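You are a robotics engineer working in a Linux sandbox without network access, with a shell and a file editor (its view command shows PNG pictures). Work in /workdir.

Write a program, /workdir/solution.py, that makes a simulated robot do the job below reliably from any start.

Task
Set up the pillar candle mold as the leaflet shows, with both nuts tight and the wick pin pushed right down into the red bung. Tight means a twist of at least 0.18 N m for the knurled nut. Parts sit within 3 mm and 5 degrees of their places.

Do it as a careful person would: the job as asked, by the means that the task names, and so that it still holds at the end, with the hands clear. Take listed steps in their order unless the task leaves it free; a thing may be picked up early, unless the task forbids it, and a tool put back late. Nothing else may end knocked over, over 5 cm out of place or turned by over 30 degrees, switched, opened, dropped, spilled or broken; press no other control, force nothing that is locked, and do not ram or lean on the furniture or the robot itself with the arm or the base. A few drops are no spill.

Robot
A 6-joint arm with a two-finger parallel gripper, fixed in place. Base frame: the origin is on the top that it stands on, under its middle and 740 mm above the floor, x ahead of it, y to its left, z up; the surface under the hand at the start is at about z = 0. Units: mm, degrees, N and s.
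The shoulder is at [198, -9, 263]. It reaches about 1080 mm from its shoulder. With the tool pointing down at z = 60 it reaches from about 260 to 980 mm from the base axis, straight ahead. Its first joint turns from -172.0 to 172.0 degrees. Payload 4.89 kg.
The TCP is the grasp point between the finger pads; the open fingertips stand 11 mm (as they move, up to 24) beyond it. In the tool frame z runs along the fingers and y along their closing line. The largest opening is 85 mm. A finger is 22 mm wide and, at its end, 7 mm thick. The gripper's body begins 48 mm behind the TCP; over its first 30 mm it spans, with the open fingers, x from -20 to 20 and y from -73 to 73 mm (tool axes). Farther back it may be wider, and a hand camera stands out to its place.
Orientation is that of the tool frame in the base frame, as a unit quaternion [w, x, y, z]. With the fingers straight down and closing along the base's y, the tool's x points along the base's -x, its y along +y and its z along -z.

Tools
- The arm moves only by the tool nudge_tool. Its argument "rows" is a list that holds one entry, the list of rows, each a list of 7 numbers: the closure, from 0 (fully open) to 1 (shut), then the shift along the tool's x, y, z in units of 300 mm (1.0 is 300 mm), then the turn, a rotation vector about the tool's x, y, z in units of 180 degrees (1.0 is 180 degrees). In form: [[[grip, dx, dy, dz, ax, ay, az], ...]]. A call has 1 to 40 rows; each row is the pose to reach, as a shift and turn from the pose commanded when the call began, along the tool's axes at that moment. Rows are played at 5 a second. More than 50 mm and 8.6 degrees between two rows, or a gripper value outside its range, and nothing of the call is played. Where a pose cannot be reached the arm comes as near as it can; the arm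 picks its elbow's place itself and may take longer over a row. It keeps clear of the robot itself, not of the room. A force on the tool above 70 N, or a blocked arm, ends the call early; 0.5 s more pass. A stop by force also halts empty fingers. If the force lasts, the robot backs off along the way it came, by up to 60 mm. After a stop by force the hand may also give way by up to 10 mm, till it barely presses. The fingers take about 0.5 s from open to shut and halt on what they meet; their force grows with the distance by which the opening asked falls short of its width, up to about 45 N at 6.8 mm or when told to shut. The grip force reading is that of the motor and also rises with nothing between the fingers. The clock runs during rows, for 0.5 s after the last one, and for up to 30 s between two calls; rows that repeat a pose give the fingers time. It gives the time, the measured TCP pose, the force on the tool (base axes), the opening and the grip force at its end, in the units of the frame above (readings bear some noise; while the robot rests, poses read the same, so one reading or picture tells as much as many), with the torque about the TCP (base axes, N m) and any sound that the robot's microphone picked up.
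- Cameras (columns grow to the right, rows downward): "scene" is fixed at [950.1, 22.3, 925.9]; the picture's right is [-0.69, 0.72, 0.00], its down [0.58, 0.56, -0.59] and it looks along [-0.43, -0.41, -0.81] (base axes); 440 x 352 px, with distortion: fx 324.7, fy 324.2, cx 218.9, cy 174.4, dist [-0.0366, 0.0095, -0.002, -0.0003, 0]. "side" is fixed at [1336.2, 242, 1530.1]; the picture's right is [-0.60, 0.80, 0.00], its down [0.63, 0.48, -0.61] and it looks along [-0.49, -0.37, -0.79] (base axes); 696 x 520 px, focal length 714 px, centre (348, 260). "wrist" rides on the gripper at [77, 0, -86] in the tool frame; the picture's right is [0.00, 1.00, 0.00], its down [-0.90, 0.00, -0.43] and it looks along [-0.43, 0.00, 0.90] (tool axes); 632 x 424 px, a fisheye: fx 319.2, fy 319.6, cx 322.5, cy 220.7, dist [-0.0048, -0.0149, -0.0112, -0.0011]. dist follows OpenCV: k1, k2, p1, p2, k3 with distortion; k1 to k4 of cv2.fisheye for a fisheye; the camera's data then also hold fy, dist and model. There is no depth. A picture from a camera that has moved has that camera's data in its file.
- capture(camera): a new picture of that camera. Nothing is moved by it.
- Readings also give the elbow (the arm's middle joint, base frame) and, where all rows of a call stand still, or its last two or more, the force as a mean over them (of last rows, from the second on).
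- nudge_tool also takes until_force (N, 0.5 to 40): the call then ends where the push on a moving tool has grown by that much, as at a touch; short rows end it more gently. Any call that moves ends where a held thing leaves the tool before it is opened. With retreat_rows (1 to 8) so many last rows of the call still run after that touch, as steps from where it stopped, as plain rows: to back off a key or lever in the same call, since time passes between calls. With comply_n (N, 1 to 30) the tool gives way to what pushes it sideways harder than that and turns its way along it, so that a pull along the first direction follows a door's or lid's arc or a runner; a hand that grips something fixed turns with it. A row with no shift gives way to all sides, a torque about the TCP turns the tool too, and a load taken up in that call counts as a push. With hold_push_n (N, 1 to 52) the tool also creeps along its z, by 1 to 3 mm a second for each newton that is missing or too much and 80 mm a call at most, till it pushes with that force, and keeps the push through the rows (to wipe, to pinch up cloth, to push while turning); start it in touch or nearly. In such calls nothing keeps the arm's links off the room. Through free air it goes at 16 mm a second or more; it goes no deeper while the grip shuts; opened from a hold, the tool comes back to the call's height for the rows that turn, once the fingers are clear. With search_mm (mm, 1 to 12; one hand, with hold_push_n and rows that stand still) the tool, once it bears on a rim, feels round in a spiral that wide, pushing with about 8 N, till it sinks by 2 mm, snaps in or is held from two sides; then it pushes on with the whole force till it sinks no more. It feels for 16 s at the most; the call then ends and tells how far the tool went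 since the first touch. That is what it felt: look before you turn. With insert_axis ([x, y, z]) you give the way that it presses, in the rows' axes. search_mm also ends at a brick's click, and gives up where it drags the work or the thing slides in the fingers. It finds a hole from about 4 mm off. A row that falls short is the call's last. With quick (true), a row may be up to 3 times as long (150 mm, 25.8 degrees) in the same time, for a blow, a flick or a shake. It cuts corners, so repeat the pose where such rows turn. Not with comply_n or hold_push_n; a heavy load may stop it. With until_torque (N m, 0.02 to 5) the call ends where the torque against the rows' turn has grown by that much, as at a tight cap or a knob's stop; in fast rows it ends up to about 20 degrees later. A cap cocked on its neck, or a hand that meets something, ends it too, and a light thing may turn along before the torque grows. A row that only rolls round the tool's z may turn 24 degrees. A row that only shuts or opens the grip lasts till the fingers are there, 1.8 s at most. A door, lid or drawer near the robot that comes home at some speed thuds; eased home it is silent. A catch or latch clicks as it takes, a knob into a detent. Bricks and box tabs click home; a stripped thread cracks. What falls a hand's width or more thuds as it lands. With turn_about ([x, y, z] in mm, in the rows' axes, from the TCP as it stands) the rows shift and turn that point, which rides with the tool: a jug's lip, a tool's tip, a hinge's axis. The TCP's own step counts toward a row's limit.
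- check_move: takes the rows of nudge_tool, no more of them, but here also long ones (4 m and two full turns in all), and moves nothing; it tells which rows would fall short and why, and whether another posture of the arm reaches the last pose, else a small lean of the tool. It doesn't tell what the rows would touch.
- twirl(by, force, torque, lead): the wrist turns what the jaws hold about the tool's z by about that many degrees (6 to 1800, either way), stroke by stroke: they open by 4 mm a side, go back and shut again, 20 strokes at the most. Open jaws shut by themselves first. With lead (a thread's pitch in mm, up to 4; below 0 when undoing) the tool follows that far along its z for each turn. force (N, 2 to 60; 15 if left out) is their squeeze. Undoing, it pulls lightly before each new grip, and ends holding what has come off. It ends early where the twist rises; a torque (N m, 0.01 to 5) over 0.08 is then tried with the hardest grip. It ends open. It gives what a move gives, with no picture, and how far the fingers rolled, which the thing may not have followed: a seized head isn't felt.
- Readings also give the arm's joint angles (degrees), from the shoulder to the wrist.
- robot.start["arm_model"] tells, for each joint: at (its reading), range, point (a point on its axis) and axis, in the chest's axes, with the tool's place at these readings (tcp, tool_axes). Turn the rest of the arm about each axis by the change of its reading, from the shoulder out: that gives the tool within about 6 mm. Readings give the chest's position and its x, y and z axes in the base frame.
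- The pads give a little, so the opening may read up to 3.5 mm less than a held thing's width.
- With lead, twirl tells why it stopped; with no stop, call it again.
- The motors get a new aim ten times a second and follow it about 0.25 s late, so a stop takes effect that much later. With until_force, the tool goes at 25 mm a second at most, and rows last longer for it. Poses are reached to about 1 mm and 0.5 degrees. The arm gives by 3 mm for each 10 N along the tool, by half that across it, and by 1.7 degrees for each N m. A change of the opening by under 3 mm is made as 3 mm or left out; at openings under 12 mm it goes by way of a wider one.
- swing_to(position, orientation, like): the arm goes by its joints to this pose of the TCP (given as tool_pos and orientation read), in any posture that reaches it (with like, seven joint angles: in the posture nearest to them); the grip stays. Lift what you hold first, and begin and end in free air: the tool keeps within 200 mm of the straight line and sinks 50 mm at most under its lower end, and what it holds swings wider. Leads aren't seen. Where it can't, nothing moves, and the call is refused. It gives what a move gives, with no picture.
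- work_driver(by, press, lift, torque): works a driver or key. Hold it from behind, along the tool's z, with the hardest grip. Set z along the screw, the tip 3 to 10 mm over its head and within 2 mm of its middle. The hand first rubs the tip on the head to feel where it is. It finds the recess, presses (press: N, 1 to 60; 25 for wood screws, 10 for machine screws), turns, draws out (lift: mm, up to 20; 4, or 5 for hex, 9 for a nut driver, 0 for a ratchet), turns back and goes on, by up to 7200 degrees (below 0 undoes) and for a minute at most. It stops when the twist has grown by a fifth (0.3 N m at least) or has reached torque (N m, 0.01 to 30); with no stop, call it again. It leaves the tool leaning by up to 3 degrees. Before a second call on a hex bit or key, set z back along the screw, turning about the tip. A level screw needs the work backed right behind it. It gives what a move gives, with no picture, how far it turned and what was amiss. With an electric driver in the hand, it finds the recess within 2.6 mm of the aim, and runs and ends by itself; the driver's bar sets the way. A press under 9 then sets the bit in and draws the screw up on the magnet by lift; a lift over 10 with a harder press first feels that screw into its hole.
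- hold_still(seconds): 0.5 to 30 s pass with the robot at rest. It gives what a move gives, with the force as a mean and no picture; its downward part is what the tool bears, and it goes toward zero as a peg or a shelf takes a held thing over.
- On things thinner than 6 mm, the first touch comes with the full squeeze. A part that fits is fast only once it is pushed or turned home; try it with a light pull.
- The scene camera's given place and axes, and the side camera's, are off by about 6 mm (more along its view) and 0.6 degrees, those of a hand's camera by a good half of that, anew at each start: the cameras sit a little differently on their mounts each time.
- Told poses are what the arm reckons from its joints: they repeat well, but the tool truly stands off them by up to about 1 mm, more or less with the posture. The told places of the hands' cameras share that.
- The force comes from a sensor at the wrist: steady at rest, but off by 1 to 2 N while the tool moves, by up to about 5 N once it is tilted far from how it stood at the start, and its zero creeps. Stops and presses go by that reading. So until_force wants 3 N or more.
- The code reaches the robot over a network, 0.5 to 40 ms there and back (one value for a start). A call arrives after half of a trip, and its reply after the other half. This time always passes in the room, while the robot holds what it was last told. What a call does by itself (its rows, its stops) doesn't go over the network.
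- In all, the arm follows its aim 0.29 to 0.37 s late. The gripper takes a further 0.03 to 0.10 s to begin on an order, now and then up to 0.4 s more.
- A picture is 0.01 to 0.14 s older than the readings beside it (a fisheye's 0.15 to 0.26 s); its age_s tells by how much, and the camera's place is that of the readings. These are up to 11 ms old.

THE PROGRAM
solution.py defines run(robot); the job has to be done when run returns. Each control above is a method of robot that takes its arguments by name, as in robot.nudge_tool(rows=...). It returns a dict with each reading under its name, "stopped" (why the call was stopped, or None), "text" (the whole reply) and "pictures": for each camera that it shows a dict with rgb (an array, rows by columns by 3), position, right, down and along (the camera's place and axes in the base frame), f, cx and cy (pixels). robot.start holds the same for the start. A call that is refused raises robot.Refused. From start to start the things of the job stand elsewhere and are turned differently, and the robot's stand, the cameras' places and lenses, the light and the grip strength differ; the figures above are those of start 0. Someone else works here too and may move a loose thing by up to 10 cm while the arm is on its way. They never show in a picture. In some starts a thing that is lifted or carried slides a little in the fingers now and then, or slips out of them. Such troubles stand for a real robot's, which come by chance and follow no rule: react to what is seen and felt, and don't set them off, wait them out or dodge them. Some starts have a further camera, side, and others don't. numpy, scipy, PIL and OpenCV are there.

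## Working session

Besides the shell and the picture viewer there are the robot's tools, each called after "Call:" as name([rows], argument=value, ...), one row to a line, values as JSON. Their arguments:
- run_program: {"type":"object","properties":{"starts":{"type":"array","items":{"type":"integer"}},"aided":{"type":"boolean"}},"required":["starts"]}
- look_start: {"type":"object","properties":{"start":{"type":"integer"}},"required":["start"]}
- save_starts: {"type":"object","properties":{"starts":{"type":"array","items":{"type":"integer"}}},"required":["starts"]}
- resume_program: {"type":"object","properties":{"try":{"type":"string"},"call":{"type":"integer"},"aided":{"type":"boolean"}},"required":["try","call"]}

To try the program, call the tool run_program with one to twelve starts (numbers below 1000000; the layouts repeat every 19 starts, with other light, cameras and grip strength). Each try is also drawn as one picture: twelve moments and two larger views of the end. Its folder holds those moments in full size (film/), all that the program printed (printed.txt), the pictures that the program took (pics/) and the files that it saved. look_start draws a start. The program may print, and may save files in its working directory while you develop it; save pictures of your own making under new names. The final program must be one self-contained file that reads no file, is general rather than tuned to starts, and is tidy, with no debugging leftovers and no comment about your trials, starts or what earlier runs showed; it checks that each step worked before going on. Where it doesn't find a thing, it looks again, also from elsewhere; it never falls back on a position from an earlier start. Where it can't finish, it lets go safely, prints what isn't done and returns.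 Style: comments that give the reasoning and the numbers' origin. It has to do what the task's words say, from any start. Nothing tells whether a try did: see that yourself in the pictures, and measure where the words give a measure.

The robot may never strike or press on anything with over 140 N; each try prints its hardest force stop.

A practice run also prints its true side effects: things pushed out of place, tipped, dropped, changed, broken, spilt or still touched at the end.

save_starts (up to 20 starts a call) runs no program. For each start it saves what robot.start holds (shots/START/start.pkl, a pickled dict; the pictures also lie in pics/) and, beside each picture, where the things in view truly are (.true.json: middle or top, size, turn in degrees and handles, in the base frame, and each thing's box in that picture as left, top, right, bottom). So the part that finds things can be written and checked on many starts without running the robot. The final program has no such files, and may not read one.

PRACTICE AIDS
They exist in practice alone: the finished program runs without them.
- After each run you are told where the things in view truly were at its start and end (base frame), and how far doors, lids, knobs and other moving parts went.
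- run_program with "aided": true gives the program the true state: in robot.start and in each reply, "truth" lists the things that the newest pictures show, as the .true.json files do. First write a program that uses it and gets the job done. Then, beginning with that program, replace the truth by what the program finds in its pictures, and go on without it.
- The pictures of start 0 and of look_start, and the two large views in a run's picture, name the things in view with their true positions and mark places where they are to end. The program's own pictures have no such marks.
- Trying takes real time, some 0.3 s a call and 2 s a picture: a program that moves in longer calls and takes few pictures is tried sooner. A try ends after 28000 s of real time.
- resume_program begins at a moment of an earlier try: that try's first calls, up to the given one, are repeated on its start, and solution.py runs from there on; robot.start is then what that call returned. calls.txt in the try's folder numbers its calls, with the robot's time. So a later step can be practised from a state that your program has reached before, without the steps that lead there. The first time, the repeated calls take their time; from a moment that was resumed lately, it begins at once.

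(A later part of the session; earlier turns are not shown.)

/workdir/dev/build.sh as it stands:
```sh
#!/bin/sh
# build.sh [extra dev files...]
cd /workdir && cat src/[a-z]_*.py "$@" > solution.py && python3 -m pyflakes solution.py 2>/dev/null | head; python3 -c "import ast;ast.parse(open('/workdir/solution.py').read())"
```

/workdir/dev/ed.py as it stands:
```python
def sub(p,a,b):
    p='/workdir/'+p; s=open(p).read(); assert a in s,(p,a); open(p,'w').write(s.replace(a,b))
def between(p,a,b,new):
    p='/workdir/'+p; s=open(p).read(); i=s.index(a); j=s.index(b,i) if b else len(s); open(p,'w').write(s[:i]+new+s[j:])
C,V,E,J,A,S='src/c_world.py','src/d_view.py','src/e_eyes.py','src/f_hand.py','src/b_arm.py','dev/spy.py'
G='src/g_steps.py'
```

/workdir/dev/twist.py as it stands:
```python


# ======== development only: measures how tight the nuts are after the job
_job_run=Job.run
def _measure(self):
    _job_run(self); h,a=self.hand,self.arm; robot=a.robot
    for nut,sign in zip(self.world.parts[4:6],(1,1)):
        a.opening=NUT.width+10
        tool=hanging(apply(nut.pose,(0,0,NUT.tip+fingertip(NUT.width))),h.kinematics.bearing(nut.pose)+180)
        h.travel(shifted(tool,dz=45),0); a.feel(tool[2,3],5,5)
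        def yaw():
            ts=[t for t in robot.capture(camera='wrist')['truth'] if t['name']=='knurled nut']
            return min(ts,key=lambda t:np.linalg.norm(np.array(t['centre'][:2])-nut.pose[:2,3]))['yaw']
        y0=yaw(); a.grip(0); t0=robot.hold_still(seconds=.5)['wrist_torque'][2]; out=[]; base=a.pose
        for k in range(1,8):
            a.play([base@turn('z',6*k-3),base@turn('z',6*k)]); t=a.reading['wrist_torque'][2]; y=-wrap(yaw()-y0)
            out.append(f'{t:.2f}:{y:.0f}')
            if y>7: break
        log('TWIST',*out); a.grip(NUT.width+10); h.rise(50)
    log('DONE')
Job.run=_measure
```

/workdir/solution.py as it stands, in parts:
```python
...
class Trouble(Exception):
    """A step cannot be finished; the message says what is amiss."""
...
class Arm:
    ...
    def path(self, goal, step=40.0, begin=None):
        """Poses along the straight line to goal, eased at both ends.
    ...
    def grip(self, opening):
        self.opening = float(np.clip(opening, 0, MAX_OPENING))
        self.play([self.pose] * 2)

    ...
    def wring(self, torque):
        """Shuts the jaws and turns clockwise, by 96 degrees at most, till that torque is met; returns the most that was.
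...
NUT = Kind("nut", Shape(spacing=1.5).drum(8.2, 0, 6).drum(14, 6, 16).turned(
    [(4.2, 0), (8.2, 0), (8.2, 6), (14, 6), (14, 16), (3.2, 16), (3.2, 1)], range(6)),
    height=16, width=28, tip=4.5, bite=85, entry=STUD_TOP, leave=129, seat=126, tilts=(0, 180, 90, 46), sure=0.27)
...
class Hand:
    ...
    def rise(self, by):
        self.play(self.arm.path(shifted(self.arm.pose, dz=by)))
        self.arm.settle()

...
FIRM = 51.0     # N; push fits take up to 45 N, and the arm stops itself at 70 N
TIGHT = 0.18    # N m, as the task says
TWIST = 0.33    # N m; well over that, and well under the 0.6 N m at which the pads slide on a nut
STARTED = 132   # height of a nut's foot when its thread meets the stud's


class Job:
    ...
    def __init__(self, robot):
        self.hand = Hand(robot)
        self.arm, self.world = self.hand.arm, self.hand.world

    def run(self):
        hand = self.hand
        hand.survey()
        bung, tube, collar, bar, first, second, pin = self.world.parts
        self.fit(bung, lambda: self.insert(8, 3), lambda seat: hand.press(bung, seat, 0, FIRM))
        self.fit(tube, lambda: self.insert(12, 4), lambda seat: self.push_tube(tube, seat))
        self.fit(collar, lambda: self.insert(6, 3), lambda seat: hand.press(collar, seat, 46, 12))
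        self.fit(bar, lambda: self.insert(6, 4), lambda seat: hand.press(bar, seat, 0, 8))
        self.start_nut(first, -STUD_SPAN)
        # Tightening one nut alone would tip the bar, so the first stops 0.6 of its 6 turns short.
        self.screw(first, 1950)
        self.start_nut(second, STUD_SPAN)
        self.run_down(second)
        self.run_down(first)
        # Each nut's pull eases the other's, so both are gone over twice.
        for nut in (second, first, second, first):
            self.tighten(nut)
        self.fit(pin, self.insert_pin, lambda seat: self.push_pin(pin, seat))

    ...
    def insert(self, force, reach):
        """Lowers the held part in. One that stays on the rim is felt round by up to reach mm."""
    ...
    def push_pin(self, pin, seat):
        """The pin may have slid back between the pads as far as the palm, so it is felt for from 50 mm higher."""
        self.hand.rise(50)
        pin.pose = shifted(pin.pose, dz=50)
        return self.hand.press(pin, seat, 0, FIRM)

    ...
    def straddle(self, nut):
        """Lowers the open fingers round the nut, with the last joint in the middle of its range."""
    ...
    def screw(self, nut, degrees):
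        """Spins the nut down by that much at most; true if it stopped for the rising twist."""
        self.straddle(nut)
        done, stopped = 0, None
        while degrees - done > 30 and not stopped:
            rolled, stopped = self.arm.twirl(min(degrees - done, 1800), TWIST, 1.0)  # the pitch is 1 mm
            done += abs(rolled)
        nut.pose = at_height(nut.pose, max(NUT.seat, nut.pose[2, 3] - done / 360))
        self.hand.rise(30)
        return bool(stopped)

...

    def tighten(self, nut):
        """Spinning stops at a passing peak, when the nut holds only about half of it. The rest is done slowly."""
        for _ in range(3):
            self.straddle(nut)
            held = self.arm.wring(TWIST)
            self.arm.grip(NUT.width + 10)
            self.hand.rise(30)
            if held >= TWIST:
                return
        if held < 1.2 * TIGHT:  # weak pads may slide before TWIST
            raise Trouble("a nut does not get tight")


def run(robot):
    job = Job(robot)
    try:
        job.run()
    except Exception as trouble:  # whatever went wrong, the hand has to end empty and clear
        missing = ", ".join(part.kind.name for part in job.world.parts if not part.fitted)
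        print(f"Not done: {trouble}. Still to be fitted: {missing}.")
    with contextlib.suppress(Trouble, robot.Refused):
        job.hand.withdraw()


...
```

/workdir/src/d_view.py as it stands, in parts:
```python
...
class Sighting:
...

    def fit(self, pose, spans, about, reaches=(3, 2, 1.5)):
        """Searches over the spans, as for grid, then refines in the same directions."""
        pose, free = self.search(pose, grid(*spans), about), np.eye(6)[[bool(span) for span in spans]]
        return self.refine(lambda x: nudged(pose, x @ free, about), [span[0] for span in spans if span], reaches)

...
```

```bash
cd /workdir && cat src/c_world.py; for d in runs/050*; do echo $d; grep -E "twirl|wring|TWIST" $d/log.txt | cut -c1-150; done
```

```text
# ---------------------------------------------------------------- the things
# Sizes are in mm, measured on the parts. A thing's frame stands at the middle
# of its foot, with z up and x along its length.

def circle(radius, z, count):
    angles = np.arange(count) * 2 * np.pi / count
    return np.c_[radius * np.cos(angles), radius * np.sin(angles), np.full(count, float(z))]


def gap_of(*overs):
    """Signed distance to a solid, from how far a point lies beyond each pair of its faces."""
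    return np.sqrt(sum(np.maximum(over, 0) ** 2 for over in overs)) + np.minimum(reduce(np.maximum, overs), 0)


class Shape:
    """A thing's solids, to keep clear of, and its edges, to look for in pictures."""

    def __init__(self, clear=False, spacing=2.0):
        self.clear, self.spacing = clear, spacing
        self.points, self.tangents = np.zeros((0, 3)), np.zeros((0, 3))
        self.solids, self.blocks, self.drums = [], [], []  # distance functions, points on each solid, round sides
        self.section = None
        self.halo = None

    def add_edge(self, points, tangents):
        self.points = np.r_[self.points, points]
        self.tangents = np.r_[self.tangents, np.broadcast_to(tangents, points.shape)]

    def strung(self, a, b):
        count = max(1, int(np.linalg.norm(np.subtract(b, a)) / self.spacing))
        return np.linspace(a, b, 2 * count + 1)[1::2]

    def line(self, a, b):
        self.add_edge(self.strung(a, b), np.subtract(b, a) / np.linalg.norm(np.subtract(b, a)))
        return self

    def ring(self, radius, z, x=0.0):
        spokes = circle(1, 0, max(12, int(2 * np.pi * radius / self.spacing)))
        self.add_edge(spokes * radius + [x, 0, z], np.cross(UP, spokes))
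        return self

    def drum(self, radius, low, high, x=0.0, sides=True):
        """An upright cylinder; its two side lines depend on where it is seen from."""
        if sides:
            self.drums.append((radius, low, high, x))
        self.solids.append(lambda u, v, z: gap_of(np.sqrt((u - x) ** 2 + v * v) - radius, np.maximum(low - z, z - high)))
        levels = np.linspace(low, high, 2 + int((high - low) / 25))
        self.blocks.append(np.concatenate([circle(radius, z, 12) + [x, 0, 0] for z in levels]))
        return self

    def box(self, length, width, height, x=0.0):
        half = np.array([length, width, height]) / 2
        middle = np.array([x, 0, height / 2])
        self.solids.append(lambda u, v, z: gap_of(abs(u - x) - half[0], abs(v) - half[1], abs(z - half[2]) - half[2]))
        corners = middle + half * np.array(list(itertools.product((-1, 1), repeat=3)))
        sides = [(a, b) for a, b in itertools.combinations(corners, 2) if np.sum(a != b) == 1]
        for a, b in sides:
            self.line(a, b)
        self.blocks.append(np.concatenate([np.linspace(a, b, 2 + int(np.linalg.norm(b - a) / 20)) for a, b in sides]))
        return self

    def easel(self, length, depth, height, lean):
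        """A sheet that rises from the x axis and leans back toward +y, over its base."""
        slant = np.hypot(lean, height)
        self.solids.append(lambda u, v, z: gap_of(abs(u) - length / 2, np.maximum(-z, z - height),
                                                  np.maximum(v - depth, (z * lean - v * height) / slant)))
        corners = [(-length / 2, 0, 0), (length / 2, 0, 0), (length / 2, lean, height), (-length / 2, lean, height)]
        for a, b in zip(corners, np.roll(corners, 1, axis=0)):
            self.line(a, b)
        self.blocks.append(np.r_[self.points, [(x, depth, 0) for x in (-length / 2, length / 2)]])
        # Only the sheet has to show, and its unprinted margins tell best where it ends.
        middle = np.array([0, lean / 2, height / 2])
        rings = [(self.points[::3] - middle) * scale + middle + [0, 2, 0] for scale in (0.93, 0.75, 0.2, 1.15)]
        self.core, self.halo = np.concatenate(rings[:3]), rings[3]
        return self

    def turned(self, profile, rings):
        """The half section (radius, height) of a round part, and which of its corners show as edges."""
        self.section = np.zeros((700, 160), np.uint8)  # 5 cells to the mm
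        cv2.fillPoly(self.section, [np.round(5 * np.array(profile)).astype(np.int32)], 1)
        self.section = cv2.erode(self.section, np.ones((3, 3)), borderValue=0)
        for corner in rings:
            self.ring(*profile[corner])
        return self

    def gap(self, points):
        x, y, z = np.ascontiguousarray(np.moveaxis(points, -1, 0))
        return reduce(np.minimum, (solid(x, y, z) for solid in self.solids))

    def inside(self, points):
        if self.section is None:
            return self.gap(points) < -0.2
        cells = [np.round(5 * points[..., 2]), np.round(5 * np.hypot(points[..., 0], points[..., 1]))]
        return ndimage.map_coordinates(self.section, cells, order=0) > 0

    @cached_property
    def hull(self):
        return np.concatenate(self.blocks)

    @cached_property
    def material(self):
        """Points spread through it, away from its outside and so not in thin rods."""
        points = np.random.default_rng(0).uniform(self.hull.min(axis=0), self.hull.max(axis=0), (6000, 3))
        return points[self.inside(points) & (self.gap(points) < -1.6)]

    @cached_property
    def core(self):
        """The points at which its colour is looked for."""
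        return self.material[:60]

    @cached_property
    def bulk(self):
        """The middle of its material, which lies on its axis."""
        return self.material.mean(axis=0) * UP

    def beside(self, rest):
        """Points just beside the thing when it rests so."""
        if self.halo is not None:
            return apply(rest, self.halo)
        core, spokes = apply(rest, self.core), circle(1, 0, 16)
        corners = core[(core @ spokes.T).argmax(axis=0)]
        ring = corners * [1, 1, 0] + 20 * spokes + core[:, 2].mean() * UP
        return np.r_[ring, (ring + np.roll(ring, 1, axis=0)) / 2]

    def edges(self, eye):
        """The edge points that face eye, with their tangents, in the thing's frame."""
        points, tangents = [self.points], [self.tangents]
        for radius, low, high, x in self.drums:
            toward = np.arctan2(eye[1], eye[0] - x)
            aside = np.arccos(min(1.0, radius / np.hypot(eye[1], eye[0] - x)))
            for angle in (toward - aside, toward + aside) if aside else ():
                foot = np.array([x + radius * np.cos(angle), radius * np.sin(angle), 0])
                points.append(self.strung(foot + low * UP, foot + high * UP))
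                tangents.append(np.broadcast_to(UP, points[-1].shape))
        points, tangents = np.concatenate(points), np.concatenate(tangents)
        if self.clear:
            return points, tangents
        free = ~self.inside(sight_lines(points, eye)).any(axis=0)
        return points[free], tangents[free]


def sight_lines(points, eye):
    """Samples along the first 400 mm from each point toward eye, denser near the point."""
    rays = eye - points
    lengths = np.linalg.norm(rays, axis=-1, keepdims=True)
    return points + np.minimum(np.geomspace(0.8, 400, 30)[:, None, None], lengths) * rays / lengths


PLATE_TOP = 16.0
STUD_SPAN = 56.0
STUD_TOP = 140.0
PIN_FOOT = 6.0  # in its holder

PLATE = Shape(spacing=3).box(150, 80, PLATE_TOP).ring(29.3, PLATE_TOP)
for side in (-1, 1):
    PLATE.box(22, 22, 4, 86 * side).drum(3, PLATE_TOP, STUD_TOP, STUD_SPAN * side).ring(2.8, STUD_TOP, STUD_SPAN * side)
ROD = Shape().drum(1.5, 0, 110)  # of the pin; too faint in pictures to be part of its shape
HOLDER = Shape().box(45, 45, 42)
LEAFLET = Shape(spacing=10).easel(420, 193, 265, 140)
STAND = Shape(spacing=50).box(360, 390, 110)


@dataclass(eq=False)
class Kind:
    name: str
    shape: Shape
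    height: float
    width: float  # across the faces that the pads take
    tip: float    # height of the fingertips over the foot when it is held
    bite: float   # by how much the opening asked for falls short of that width
    entry: float  # height of the foot when it first meets what takes it
    leave: float  # height of the foot down to which the fingers can take it
    seat: float   # height of the foot in the finished mold
    tilts: tuple  # how it can come to rest, as turns about its x; the first is the right way up
    sure: float   # the quality of a sighting from which it is believed

    def rest(self, tilt):
        """Its pose on the table with that tilt, its bulk over the origin."""
        if self is PIN and not tilt:
            return frame((0, 0, PIN_FOOT))
        T = turn("x", tilt)
        return shifted(T, dy=-apply(T, self.shape.bulk)[1], dz=-apply(T, self.shape.hull)[:, 2].min())

    def tilt_of(self, pose):
        return min(self.tilts, key=lambda tilt: abs(tilt - lean_of(pose)))

    def tidied(self, pose):
        """A freely fitted pose made plain: x level, and at rest on the table if it is that within the fit's error."""
        if self in (TUBE, BAR) and lean_of(pose) > 90:  # these are the same either way up
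            pose = pose @ frame((0, 0, self.height)) @ turn("x", 180)
        if self is not BAR:
            pose = pose @ turn("z", np.degrees(np.arctan2(-pose[2, 0], pose[2, 1])))
        middle = apply(pose, self.shape.bulk)
        for tilt in self.tilts:
            resting = upright(*middle[:2], 0, yaw_of(pose)) @ self.rest(tilt)
            if np.abs(apply(resting, self.shape.hull) - apply(pose, self.shape.hull)).max() < 3:
                return resting
        return pose

    @property
    def rightings(self):
        """The tilts at which it may be let go, each with its height over the table; the best first."""
        if self is PIN:
            return []
        hull = self.shape.hull
        # It falls onto its foot as long as its bulk is over that; 14 degrees are kept in hand.
        steep = np.degrees(np.arctan2(hull[hull[:, 2] == 0, 1].max(), self.shape.bulk[2])) - 14
        # One that is upside down takes two turns by way of its side, or, if it can't lie so, a short drop.
        return [(0, 0), (0, 3), (steep, 3), *([(90, 3)] if 90 in self.tilts else [(steep, 20), (steep, 32)])]

    def alike(self, pose, step=10):
        """The poses that look the same as pose."""
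        return [pose @ turn("z", spin) for spin in range(0, 360, 180 if self is BAR else step)]

    def aligned(self, pose, other):
        """Of the poses that look like pose, the one turned most like other."""
        return max(self.alike(pose, 1), key=lambda T: np.sum(T[:3, :3] * other[:3, :3]))


# Rigid parts are held with the fingers told to shut; the rubber and the thin plastic ones get less.
BUNG = Kind("bung", Shape().drum(28, 0, 3.5).drum(23.7, 3.5, 18).turned(
    [(1.7, 0), (28, 0), (28, 3.5), (23.7, 3.5), (23.7, 15.5), (21.8, 18), (6.4, 18), (1.7, 13)], range(7)),
    height=18, width=47.4, tip=6, bite=9.4, entry=PLATE_TOP, leave=11.5, seat=8, tilts=(0, 180), sure=0.35)
TUBE = Kind("tube", Shape(clear=True, spacing=3).drum(27, 0, 90).turned(
    [(24, 0), (27, 0), (27, 90), (24, 90)], (1, 2, 3)),
    height=90, width=54, tip=54, bite=8, entry=26, leave=12, seat=12, tilts=(0, 90), sure=0.2)
COLLAR = Kind("collar", Shape().drum(23.5, 0, 8).drum(29.2, 8, 22).turned(
    [(20, 0), (23.5, 0), (23.5, 8), (29.2, 8), (29.2, 22), (26, 22), (20, 12.8)], range(7)),
    height=22, width=58, tip=9.5, bite=6, entry=102, leave=94, seat=94, tilts=(0, 180, 90), sure=0.3)
BAR = Kind("bar", Shape().box(138, 22, 10).ring(4, 10, -STUD_SPAN).ring(4, 10, STUD_SPAN).ring(4.3, 10),
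           height=10, width=22, tip=2.5, bite=85, entry=STUD_TOP, leave=116, seat=116, tilts=(0, 90), sure=0.35)
NUT = Kind("nut", Shape(spacing=1.5).drum(8.2, 0, 6).drum(14, 6, 16).turned(
    [(4.2, 0), (8.2, 0), (8.2, 6), (14, 6), (14, 16), (3.2, 16), (3.2, 1)], range(6)),
    height=16, width=28, tip=4.5, bite=85, entry=STUD_TOP, leave=129, seat=126, tilts=(0, 180, 90, 46), sure=0.27)
PIN = Kind("pin", Shape(spacing=1.5).drum(1.5, 0, 113, sides=False).drum(8, 113, 135).turned(
    [(0, 0), (1.5, 0), (1.5, 113), (7.4, 113.6), (8, 115), (8, 133), (7.4, 134.4), (0, 135)], (3, 6)),
    height=135, width=16, tip=113, bite=85, entry=126, leave=14, seat=13, tilts=(0, 86.7), sure=0.38)


@dataclass(eq=False)
class Thing:
    shape: Shape
    pose: np.ndarray      # None while it is not known
    kind: Kind = None     # for the parts of the mold
    fitted: bool = False

    @property
    def top(self):
        return apply(self.pose, self.shape.hull)[:, 2].max()

    def gap(self, points):
        return self.shape.gap(apply(inverse(self.pose), points))


class World:
    """What is known of the table."""

    def __init__(self):
        self.plate, self.leaflet, self.holder = (Thing(shape, None) for shape in (PLATE, LEAFLET, HOLDER))
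        # The parts stand in the order of the leaflet's steps.
        self.parts = [Thing(kind.shape, None, kind) for kind in (BUNG, TUBE, COLLAR, BAR, NUT, NUT, PIN)]
        self.things = [Thing(STAND, frame((-20, -25))), self.plate, self.leaflet, self.holder, *self.parts]

    @property
    def known(self):
        return [thing for thing in self.things if thing.pose is not None]

    def on_plate(self, along, z):
        return self.plate.pose @ frame((along, 0, z))

    def gap(self, points, ignore=()):
        """Distance from each point to the nearest thing."""
        return reduce(np.minimum, (t.gap(points) for t in self.known if t not in ignore))

    def spike_gap(self, tools, opening, ignore=()):
        """For each pose, the distance from the hand to the studs and the pin, which could pass between its points."""
        gaps = np.full(len(tools), np.inf)
        for thing in self.known:
            for radius, low, high, x in thing.shape.drums:
                if radius <= 8 and thing not in ignore:
                    spike = apply(thing.pose, np.linspace((x, 0, low), (x, 0, high), 12))
                    in_tool = np.array([apply(inverse(T), spike) for T in tools])
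                    gaps = np.minimum(gaps, hand_gap(in_tool, opening).min(axis=1) - radius)
        return gaps

    def shows(self, points, eye, ignore=()):
        """Which of the points are not hidden from eye by an opaque thing."""
        clear = [t for t in self.things if t.shape.clear]
        return self.gap(sight_lines(points, eye)[6:], (*ignore, *clear)).min(axis=0) > 0


def finger_outline(opening):
    """Points on one finger, in the tool frame: its pad, then the links that carry it."""
    half, tip = opening / 2, fingertip(opening)
    # Each row is a corner of its side view: y, z and the half width along x there.
    pad = [(half, tip - 37, 11), (half, tip, 11), (half + 7, tip, 11), (half + 9, tip - 20, 11), (half + 15, tip - 36, 11)]
    links = [(half, tip - 37, 11), (half + 15, tip - 36, 11), (half + 31, tip - 46, 14), (max(half + 33, 58), tip - 62, 18),
             (max(half + 28, 64), -66, 20), (60, -92, 20), (38, -100, 20), (8, -82, 20), (half + 4, tip - 52, 19)]
    pieces = []
    for corners in (pad, links):
        sides = [np.linspace(a, b, 3, endpoint=False) for a, b in zip(corners, corners[1:])]
        outline = np.concatenate([*sides, corners[-1:]])
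        pieces.append(np.array([(x * w, y, z) for y, z, w in outline for x in (-1, -0.33, 0.33, 1)]))
    return pieces


@lru_cache(maxsize=None)
def hand_pieces(opening):
    """Points on the outside of the fingers, the camera, its plug and the wrist, in the tool frame."""
    fingers = [piece * [1, side, 1] for piece in finger_outline(opening) for side in (-1, 1)]
    camera = np.array(list(itertools.product((40, 64, 82, 100), (-15, 0, 15), (-78, -115))))
    plug = np.array(list(itertools.product((-40, -55), (-20, 0, 20), (-85, -135))))
    rings = [circle(radius, z, 16) for radius, z in ((20, -50), (38, -88), (40, -130), (45, -165), (62, -197))]
    return [*fingers, camera, plug, np.concatenate(rings[:3]), np.concatenate(rings[2:])]


@lru_cache(maxsize=None)
def hand_hull(opening):
    return np.concatenate(hand_pieces(opening))


@lru_cache(maxsize=None)
def hand_faces(opening):
    return [np.unique(ConvexHull(piece).equations.round(4), axis=0) for piece in hand_pieces(opening)]


def hand_gap(points, opening):
    """How far points of the tool frame lie outside the hand, at the least."""
    return reduce(np.minimum, ((points @ faces[:, :3].T + faces[:, 3]).max(axis=-1) for faces in hand_faces(opening)))


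runs/050_start2000
 359 twirl 1070.00 None 
 420 twirl 880.00 None 
 522 twirl 1070.00 None 
 584 twirl 900.00 None 
 618 twirl 256.00 the twist at the wrist rose to the torque asked for 
 646 twirl 112.00 the twist at the wrist rose to the torque asked for 
 664 wring 0.65 rolled 18.00
 674 wring 0.36 rolled 12.00
 685 wring 0.63 rolled 18.00
 697 wring 0.36 rolled 24.00
 784 TWIST 0.18:5 0.19:10
 802 TWIST 0.05:-0 -0.09:-0 0.59:-0 0.52:1 0.45:1 0.36:2 0.26:2
runs/050_start2001
 362 twirl 1070.00 None 
 423 twirl 880.00 None 
 538 twirl 1060.00 None 
 601 twirl 900.00 None 
 637 twirl 262.00 the twist at the wrist rose to the torque asked for 
 667 twirl 110.00 the twist at the wrist rose to the torque asked for 
 688 wring 0.48 rolled 36.00
 699 wring 0.36 rolled 18.00
 714 wring 0.47 rolled 36.00
 726 wring 0.38 rolled 24.00
 818 TWIST 0.14:-0 0.02:-0 -0.06:-0 0.17:2 0.28:6 0.30:12
 836 TWIST 0.28:-0 0.19:-0 0.10:-0 0.03:-0 0.14:-0 0.46:1 0.38:1
runs/050_start2003
 334 twirl 1060.00 None 
 398 twirl 890.00 None 
 500 twirl 1070.00 None 
 563 twirl 900.00 None 
 599 twirl 255.00 the twist at the wrist rose to the torque asked for 
 627 twirl 115.00 the twist at the wrist rose to the torque asked for 
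 643 wring 0.51 rolled 6.00
 663 wring 0.35 rolled 66.00
 673 wring 0.52 rolled 6.00
 686 wring 0.39 rolled 24.00
 774 TWIST 0.08:2 -0.04:3 0.14:3 0.20:9
 786 TWIST 0.64:5 0.55:10
runs/050_start2006
 313 twirl 1060.00 None 
 374 twirl 890.00 None 
 491 twirl 1070.00 None 
 551 twirl 900.00 None 
 586 twirl 242.00 the twist at the wrist rose to the torque asked for 
 615 twirl 146.00 the twist at the wrist rose to the torque asked for 
 632 wring 0.42 rolled 24.00
 648 wring 0.35 rolled 42.00
 661 wring 0.42 rolled 24.00
 671 wring 0.34 rolled 12.00
 752 TWIST 0.33:5 0.31:11
 768 TWIST 0.12:-0 -0.09:-0 -0.09:-0 0.66:-0 0.52:1 0.39:1 0.33:1
runs/050_start2007
 328 twirl 1060.00 None 
 389 twirl 890.00 None 
 496 twirl 1060.00 None 
 557 twirl 900.00 None 
 592 twirl 251.00 the twist at the wrist rose to the torque asked for 
 626 twirl 161.00 the twist at the wrist rose to the torque asked for 
 638 wring 0.44 rolled 6.00
 647 wring 0.45 rolled 6.00
 655 wring 0.60 rolled 6.00
 664 wring 0.57 rolled 6.00
 748 TWIST 0.41:5 0.43:10
 765 TWIST 0.61:-0 0.43:-0 0.37:-0 0.26:-0 0.14:-0 0.00:-0 -0.15:-0
runs/050_start2009
 321 twirl 1060.00 None 
 384 twirl 890.00 None 
 493 twirl 1060.00 None 
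 556 twirl 900.00 None 
 591 twirl 265.00 the twist at the wrist rose to the torque asked for 
 618 twirl 124.00 the twist at the wrist rose to the torque asked for 
 633 wring 0.41 rolled 6.00
 646 wring 0.38 rolled 30.00
 654 wring 0.41 rolled 6.00
 668 wring 0.42 rolled 36.00
 755 TWIST 0.17:5 0.19:11
 771 TWIST 0.45:1 0.34:1 0.25:1 0.10:1 -0.01:1 0.16:1 0.65:2
```

```bash
cd /workdir && python3 - <<'E'
import sys; sys.path.insert(0,'dev')
from ed import *
sub(G,'''TWIST = 0.33    # N m; well over that, and well under the 0.6 N m at which the pads slide on a nut
''','''SNUG = 0.33     # N m; spinning stops at a passing peak, so a nut then holds about half of this
TWIST = 0.48    # N m; twice TIGHT and more, yet under the 0.6 N m at which the pads slide on a nut
''')
sub(G,"min(degrees - done, 1800), TWIST, 1.0)","min(degrees - done, 1800), SNUG, 1.0)")
E
dev/build.sh dev/spy.py dev/twist.py; grep -n "SNUG\|TWIST" solution.py
```

```text
1659:SNUG = 0.33     # N m; spinning stops at a passing peak, so a nut then holds about half of this
1660:TWIST = 0.48    # N m; twice TIGHT and more, yet under the 0.6 N m at which the pads slide on a nut
1815:            rolled, stopped = self.arm.twirl(min(degrees - done, 1800), SNUG, 1.0)  # the pitch is 1 mm
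1833:            held = self.arm.wring(TWIST)
1836:            if held >= TWIST:
1838:        if held < 1.2 * TIGHT:  # weak pads may slide before TWIST
1938:        log('TWIST',*out); a.grip(NUT.width+10); h.rise(50)
```

Call:
run_program(starts=[2000,2001,2003,2009,2010,2011], aided=true)

```text
start 2000: the program ran to its end; ended at 818 s after 444 calls; force stops 0; side effects: none; picture: runs/053_start2000/film.png
truly, at the start (base frame, mm): silicone bung middle [508.0, -227.0, 9.0], turned 178.0 degrees; clear mold tube middle [588.0, -313.0, 45.0], turned 100.0 degrees; pouring collar middle [722.0, -308.0, 11.0], turned -160.0 degrees; clamp bar middle [167.0, -261.0, 5.0], turned 53.0 degrees; wick pin middle [201.0, -415.0, 73.0], turned 180.0 degrees; knurled nut middle [291.0, -243.0, 8.0], turned 33.0 degrees; knurled nut middle [270.0, -369.0, 8.0], turned -172.0 degrees; leaflet middle [399.0, -555.0, 133.0], turned -180.0 degrees
truly, at the end (base frame, mm): silicone bung middle [399.0, -334.0, 17.0], turned 149.0 degrees; clear mold tube middle [399.0, -334.0, 57.0], turned 98.0 degrees; pouring collar middle [399.0, -333.0, 105.0], turned 174.0 degrees; clamp bar middle [400.0, -334.0, 121.0], turned 179.0 degrees; wick pin middle [400.0, -334.0, 80.0], turned -155.0 degrees; knurled nut middle [344.0, -334.0, 134.0], turned -36.0 degrees; knurled nut middle [456.0, -334.0, 134.0], turned -85.0 degrees; leaflet middle [399.0, -555.0, 133.0], turned -180.0 degrees

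start 2001: the program ran to its end; ended at 1020 s after 550 calls; force stops 0; side effects: none; picture: runs/053_start2001/film.png
truly, at the start (base frame, mm): silicone bung middle [427.0, -218.0, 9.0], turned -89.0 degrees; clear mold tube middle [627.0, -164.0, 45.0], turned 141.0 degrees; pouring collar middle [525.0, -298.0, 11.0], turned -179.0 degrees; clamp bar middle [657.0, -436.0, 5.0], turned 163.0 degrees; wick pin middle [788.0, -343.0, 73.0], turned -45.0 degrees; knurled nut middle [665.0, -335.0, 8.0], turned -165.0 degrees; knurled nut middle [826.0, -542.0, 8.0], turned -7.0 degrees
truly, at the end (base frame, mm): silicone bung middle [590.0, -259.0, 17.0], turned -149.0 degrees; clear mold tube middle [590.0, -259.0, 57.0], turned 131.0 degrees; pouring collar middle [590.0, -259.0, 105.0], turned 124.0 degrees; clamp bar middle [590.0, -259.0, 121.0], turned 135.0 degrees; wick pin middle [590.0, -259.0, 80.0], turned -42.0 degrees; knurled nut middle [629.0, -298.0, 134.0], turned -32.0 degrees; knurled nut middle [550.0, -219.0, 134.0], turned 10.0 degrees; leaflet middle [750.0, -56.0, 133.0], turned -50.0 degrees

start 2003: the program ran to its end; ended at 1024 s after 901 calls; force stops 0; side effects: none; picture: runs/053_start2003/film.png
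truly, at the start (base frame, mm): silicone bung middle [738.0, -127.0, 9.0], turned 61.0 degrees; clear mold tube middle [513.0, -216.0, 45.0], turned -158.0 degrees; pouring collar middle [849.0, -133.0, 11.0], turned -50.0 degrees; clamp bar middle [307.0, -220.0, 5.0], turned -158.0 degrees; wick pin middle [351.0, -365.0, 73.0], turned 180.0 degrees; knurled nut middle [413.0, -233.0, 8.0], turned 105.0 degrees; knurled nut middle [244.0, -297.0, 8.0], turned 156.0 degrees
truly, at the end (base frame, mm): silicone bung middle [550.0, -283.0, 17.0], turned 179.0 degrees; clear mold tube middle [550.0, -283.0, 57.0], turned -130.0 degrees; pouring collar middle [550.0, -283.0, 105.0], turned -70.0 degrees; clamp bar middle [551.0, -284.0, 121.0], turned 179.0 degrees; wick pin middle [550.0, -284.0, 80.0], turned -160.0 degrees; knurled nut middle [606.0, -284.0, 134.0], turned 151.0 degrees; knurled nut middle [494.0, -284.0, 134.0], turned 128.0 degrees; leaflet middle [669.0, -479.0, 133.0], turned 171.0 degrees

start 2009: the program ran to its end; ended at 821 s after 425 calls; force stops 0; side effects: none; picture: runs/053_start2009/film.png
truly, at the start (base frame, mm): silicone bung middle [571.0, -321.0, 9.0], turned -47.0 degrees; clear mold tube middle [495.0, -46.0, 45.0], turned -77.0 degrees; pouring collar middle [445.0, -263.0, 11.0], turned 31.0 degrees; clamp bar middle [569.0, -184.0, 5.0], turned -41.0 degrees; wick pin middle [859.0, -272.0, 73.0], turned -45.0 degrees; knurled nut middle [963.0, -282.0, 8.0], turned 100.0 degrees; knurled nut middle [810.0, -352.0, 8.0], turned 156.0 degrees; leaflet middle [831.0, -33.0, 133.0], turned -52.0 degrees
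truly, at the end (base frame, mm): silicone bung middle [661.0, -189.0, 17.0], turned -17.0 degrees; clear mold tube middle [661.0, -189.0, 57.0], turned -94.0 degrees; pouring collar middle [661.0, -188.0, 105.0], turned 41.0 degrees; clamp bar middle [661.0, -188.0, 121.0], turned -45.0 degrees; wick pin middle [661.0, -188.0, 80.0], turned -40.0 degrees; knurled nut middle [700.0, -228.0, 134.0], turned -12.0 degrees; knurled nut middle [621.0, -149.0, 134.0], turned 176.0 degrees; leaflet middle [831.0, -33.0, 133.0], turned -52.0 degrees

start 2010: the program ran to its end; ended at 893 s after 468 calls; force stops 0; side effects: none; picture: runs/053_start2010/film.png
truly, at the start (base frame, mm): silicone bung middle [757.0, -270.0, 9.0], turned 89.0 degrees; clear mold tube middle [968.0, -130.0, 45.0], turned -136.0 degrees; pouring collar middle [758.0, -83.0, 11.0], turned 131.0 degrees; clamp bar middle [492.0, -135.0, 5.0], turned 25.0 degrees; wick pin middle [401.0, -365.0, 73.0], turned 180.0 degrees; knurled nut middle [385.0, -284.0, 8.0], turned -23.0 degrees; knurled nut middle [453.0, -347.0, 8.0], turned 21.0 degrees; leaflet middle [505.0, -541.0, 133.0], turned 180.0 degrees
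truly, at the end (base frame, mm): silicone bung middle [601.0, -284.0, 17.0], turned 59.0 degrees; clear mold tube middle [600.0, -284.0, 57.0], turned -141.0 degrees; pouring collar middle [600.0, -284.0, 105.0], turned 110.0 degrees; clamp bar middle [600.0, -284.0, 121.0], turned -1.0 degrees; wick pin middle [600.0, -284.0, 80.0], turned -161.0 degrees; knurled nut middle [544.0, -284.0, 134.0], turned -77.0 degrees; knurled nut middle [656.0, -284.0, 134.0], turned 9.0 degrees; leaflet middle [505.0, -541.0, 133.0], turned 180.0 degrees

start 2011: the program ran to its end; ended at 784 s after 390 calls; force stops 0; side effects: none; picture: runs/053_start2011/film.png
truly, at the start (base frame, mm): silicone bung middle [503.0, -115.0, 9.0], turned -11.0 degrees; clear mold tube middle [448.0, -2.0, 45.0], turned 21.0 degrees; pouring collar middle [691.0, -114.0, 11.0], turned 26.0 degrees; clamp bar middle [675.0, -410.0, 5.0], turned -61.0 degrees; wick pin middle [859.0, -272.0, 73.0], turned -45.0 degrees; knurled nut middle [601.0, -335.0, 8.0], turned 28.0 degrees; knurled nut middle [752.0, -329.0, 8.0], turned 148.0 degrees
truly, at the end (base frame, mm): silicone bung middle [661.0, -189.0, 17.0], turned -2.0 degrees; clear mold tube middle [661.0, -189.0, 57.0], turned 6.0 degrees; pouring collar middle [661.0, -189.0, 105.0], turned 130.0 degrees; clamp bar middle [660.0, -188.0, 121.0], turned -46.0 degrees; wick pin middle [661.0, -189.0, 80.0], turned -39.0 degrees; knurled nut middle [700.0, -228.0, 134.0], turned -11.0 degrees; knurled nut middle [621.0, -149.0, 134.0], turned -166.0 degrees; leaflet middle [788.0, 22.0, 133.0], turned -48.0 degrees
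```

```bash
cd /workdir && for d in runs/053*; do echo $d; grep -E "twirl.*rose|wring|TWIST" $d/log.txt | cut -c1-110 | sed 's/the twist at.*//'; cat $d/printed.txt; done; python3 dev/summ.py '053*'
```

```text
runs/053_start2000
 618 twirl 231.00 
 645 twirl 118.00 
 661 wring 0.60 rolled 12.00
 687 wring 0.50 rolled 96.00
 699 wring 0.61 rolled 12.00
 709 wring 0.55 rolled 12.00
 796 TWIST -0.12:-0 0.29:2 0.29:7 0.38:13
 814 TWIST -0.09:-0 0.61:-0 0.52:-0 0.46:-0 0.35:-0 0.23:-0 0.11:-0
runs/053_start2001
 668 twirl 262.00 
 697 twirl 150.00 
 716 wring 0.48 rolled 30.00
 742 wring 0.42 rolled 96.00
 771 wring 0.47 rolled 96.00
 795 wring 0.54 rolled 66.00
 822 wring 0.46 rolled 96.00
 838 wring 0.49 rolled 30.00
 863 wring 0.47 rolled 96.00
 892 wring 0.47 rolled 96.00
 906 wring 0.54 rolled 24.00
 999 TWIST 0.12:-0 0.04:-0 -0.06:-0 0.29:2 0.42:7 0.47:12
1016 TWIST 0.21:-0 0.12:-0 0.04:-0 -0.06:-0 0.50:1 0.40:1 0.34:1
runs/053_start2003
 832 twirl 255.00 
 869 twirl 161.00 
 882 wring 0.60 rolled 6.00
 894 wring 0.48 rolled 24.00
 903 wring 0.66 rolled 6.00
 915 wring 0.50 rolled 18.00
1002 TWIST 0.12:-0 -0.07:-0 0.27:2 0.29:8
1020 TWIST 0.64:-0 0.55:1 0.42:1 0.30:1 0.17:1 0.02:1 0.34:1
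runs/053_start2009
 635 twirl 265.00 
 663 twirl 118.00 
 680 wring 0.67 rolled 18.00
 696 wring 0.57 rolled 48.00
 706 wring 0.64 rolled 18.00
 715 wring 0.55 rolled 6.00
 800 TWIST 0.26:2 0.33:8
 817 TWIST 0.03:-0 -0.03:-0 0.67:1 0.55:1 0.45:1 0.35:1 0.24:1
runs/053_start2010
 623 twirl 273.00 
 652 twirl 117.00 
 672 wring 0.55 rolled 30.00
 697 wring 0.40 rolled 96.00
 727 wring 0.37 rolled 96.00
 743 wring 0.48 rolled 30.00
 757 wring 0.54 rolled 30.00
 778 wring 0.55 rolled 72.00
 871 TWIST 0.20:-0 0.08:-0 -0.03:-0 0.32:-0 0.46:4 0.56:10
 889 TWIST 0.18:-0 0.08:-0 -0.02:-0 0.20:-0 0.54:-0 0.38:-0 0.34:-0
runs/053_start2011
 598 twirl 239.00 
 625 twirl 86.00 
 643 wring 0.67 rolled 18.00
 655 wring 0.49 rolled 30.00
 666 wring 0.69 rolled 18.00
 679 wring 0.49 rolled 30.00
 763 TWIST 0.30:5 0.30:11
 780 TWIST -0.06:-0 0.17:-0 0.71:-0 0.51:-0 0.43:-0 0.30:1 0.16:1
053_start2000 DONE 817
     48 follow bung True v8 q=0.00,0.73 moved 65.1 err[-11.8 -20.2 0. ] tilt0/0
     51 follow bung True v9 q=0.04,0.73 moved 25.0 err[1.6 1. 0. ] tilt0/0
     70 in_hand bung v14 q= w 42.50 d [-0. 0. 4.4] 0.00 err[-1.1 0.1 -0.3] tilt0/0
     117 in_hand tube v19 q= w 53.70 d [0. 0. 5.6] 0.00 err[-0.7 -0.1 -1.3] tilt0/0
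     204 plan bar (10.0, 36.0, 'lean', 8, 8) 1.0s
     226 in_hand bar v31 q= w 22.00 d [-3.2 0. 3.2] -6.20 err[-0.7 0. -0.6] tilt6/6
     268 in_hand nut v37 q= w 26.00 d [ 0.4 0. -0. ] -0.00 err[ 2. 0.3 -3. ] tilt0/0
053_start2001 DONE 1019
     156 press tube over 1.40 v18 err[ 1. -0.4 -1. ] tilt2/0
     171 RAISE play Slipped the collar was lost or caught on the way stopped in row 5: the held thing left the tool; the commanded pose is
     203 !examine collar True v26 q=0.80 rough [ 546.8 -355.9 13.2] 0 q 0.80 0.95 err[0.8 1.1 0. ] tilt0/0 2.6s
     310 in_hand nut v43 q= w 27.20 d [ 1.5 0. -1.1] 4.00 err[ 0.3 -0.2 -0.7] tilt0/4
     486 in_hand nut v48 q= w 26.00 d [2.7 0. 2.1] 6.80 err[ 0.1 0.4 -0.5] tilt4/7
     933 lower pin True foot 124.06
     937 lower pin True foot 127.21
053_start2003 DONE 1023
     55 RAISE play Slipped the bung was lost or caught on the way stopped in row 5: the held thing left the tool; the commanded pose is now
     83 !examine bung True v14 q=0.78 rough [ 738.8 -126.9 10.4] 0 q 0.78 0.85 err[1.1 1. 0. ] tilt0/0 1.8s
     102 RAISE play Slipped the bung was lost or caught on the way stopped in row 12: the held thing left the tool; the commanded pose is n
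     130 !examine bung True v22 q=0.43 rough [ 643.7 -256.7 7.6] 180 q 0.75 0.84 err[ 0.2 0.3 -0.2] tilt147/149 1.8s
     154 in_hand bung v25 q= w 51.20 d [0.3 0. 0. ] 0.00 err[-1.4 0.2 -1.1] tilt147/149
     166 !set_down [670.8 -43.3 20. ] 180
     194 !examine bung True v30 q=0.81 rough [671.3 -43.1 7.6] 180 q 0.81 0.88 1.7s
053_start2009 DONE 819
     94 follow tube True v14 q=0.00,0.46 moved 94.8 err[ 1.9 -0.5 0. ] tilt0/0
     168 in_hand collar v24 q= w 56.80 d [0. 0. 3.] 0.00 err[-1. -0.5 -0.8] tilt0/0
     202 RAISE play Slipped the bar was lost or caught on the way stopped in row 7: the held thing left the tool; the commanded pose is now
     230 !examine bar True v34 q=0.86 rough [ 508.8 -220.8 5. ] 0 q 0.86 0.95 err[ 0.2 -0.7 0. ] tilt0/0 2.8s
     741 lower pin True foot 122.96
     745 lower pin True foot 125.81
     752 lower pin False foot 113.47
053_start2010 DONE 891
     5 leaflet v0 q=0.01
     8 leaflet v1 q=0.02
     11 leaflet v2 q=0.02
     15 leaflet v3 q=0.18
     19 plate v4 q=0.19
     26 leaflet v6 q=0.15
     48 find pin True v10 q=0.64 (([ 401.3, -364.6, 6. ]), 0)
053_start2011 DONE 783
     427 grope foot 131.98 stopped in row 10: it sank and bears again, or is held from two sides;
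     705 lower pin True foot 123.27
     710 lower pin True foot 126.23
     716 lower pin False foot 112.46
```

```bash
cd /workdir && python3 - <<'E'
import sys; sys.path.insert(0,'dev')
from ed import *
between(G,'TIGHT = 0.18','STARTED =','''TIGHT = 0.18    # N m, as the task says
SNUG = 0.33     # N m; a spinning nut is stopped by a passing peak, and then holds about half of it
TWIST = 0.48    # N m; TIGHT and what the pin's push can take off again, yet under the 0.6 N m at which the pads slide
''')
sub(G,'''        self.arm, self.world = self.hand.arm, self.hand.world
''','''        self.arm, self.world = self.hand.arm, self.hand.world
        self.tight = False
''')
between(G,"        # Each nut's pull eases","    def fit(",'''        # The bar rocks on the collar, so each nut changes the other's load: both are gone over twice.
        self.tighten(second, first, second, first)
        self.fit(pin, self.insert_pin, lambda seat: self.push_pin(pin, seat))
        # Pushing the pin through works the clamped parts, so the nuts are checked once more.
        self.tighten(second, first)

''')
between(G,"    def tighten(","def run(robot)",'''    def tighten(self, *nuts):
        """Brings each nut in turn to TWIST, with up to three new grips, and checks what it holds."""
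        self.tight = False
        for nut in nuts:
            for _ in range(3):
                self.straddle(nut)
                held = self.arm.wring(TWIST)
                self.arm.grip(NUT.width + 10)
                self.hand.rise(30)
                if held >= TWIST:
                    break
            if held < 1.2 * TIGHT:  # weak pads may slide before TWIST
                raise Trouble("a nut does not get tight")
        self.tight = True


''')
sub(G,'''        missing = ", ".join(part.kind.name for part in job.world.parts if not part.fitted)
        print(f"Not done: {trouble}. Still to be fitted: {missing}.")
''','''        left = [f"fit the {part.kind.name}" for part in job.world.parts if not part.fitted]
        left += [] if job.tight else ["tighten the nuts"]
        print(f"Not done: {trouble}. Still to do: {', '.join(left)}.")
''')
E
dev/build.sh; awk 'length>125{print FILENAME": "FNR": "length}' solution.py; tail -45 solution.py; cp solution.py tmp/final_b.py; rm -rf src_ctx7; cp -r src src_ctx7; cat src/d_view.py | wc -l; wc -l solution.py
```

```text
    def screw(self, nut, degrees):
        """Spins the nut down by that much at most; true if it stopped for the rising twist."""
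        self.straddle(nut)
        done, stopped = 0, None
        while degrees - done > 30 and not stopped:
            rolled, stopped = self.arm.twirl(min(degrees - done, 1800), SNUG, 1.0)  # the pitch is 1 mm
            done += abs(rolled)
        nut.pose = at_height(nut.pose, max(NUT.seat, nut.pose[2, 3] - done / 360))
        self.hand.rise(30)
        return bool(stopped)

    def run_down(self, nut):
        """The twist has to rise with the nut down on the bar, and not before, as on a crossed thread."""
        if not self.screw(nut, 3600):
            raise Trouble("a nut does not run down its stud")
        nut.pose = at_height(nut.pose, NUT.seat)
        if self.hand.press(nut, nut.pose, 0, 0) > 2.5:
            raise Trouble("a nut is stuck above the bar")

    def tighten(self, *nuts):
        """Brings each nut in turn to TWIST, with up to three new grips, and checks what it holds."""
        self.tight = False
        for nut in nuts:
            for _ in range(3):
                self.straddle(nut)
                held = self.arm.wring(TWIST)
                self.arm.grip(NUT.width + 10)
                self.hand.rise(30)
                if held >= TWIST:
                    break
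            if held < 1.2 * TIGHT:  # weak pads may slide before TWIST
                raise Trouble("a nut does not get tight")
        self.tight = True


def run(robot):
    job = Job(robot)
    try:
        job.run()
    except Exception as trouble:  # whatever went wrong, the hand has to end empty and clear
        left = [f"fit the {part.kind.name}" for part in job.world.parts if not part.fitted]
        left += [] if job.tight else ["tighten the nuts"]
        print(f"Not done: {trouble}. Still to do: {', '.join(left)}.")
    with contextlib.suppress(Trouble, robot.Refused):
        job.hand.withdraw()
376
1856 solution.py
```

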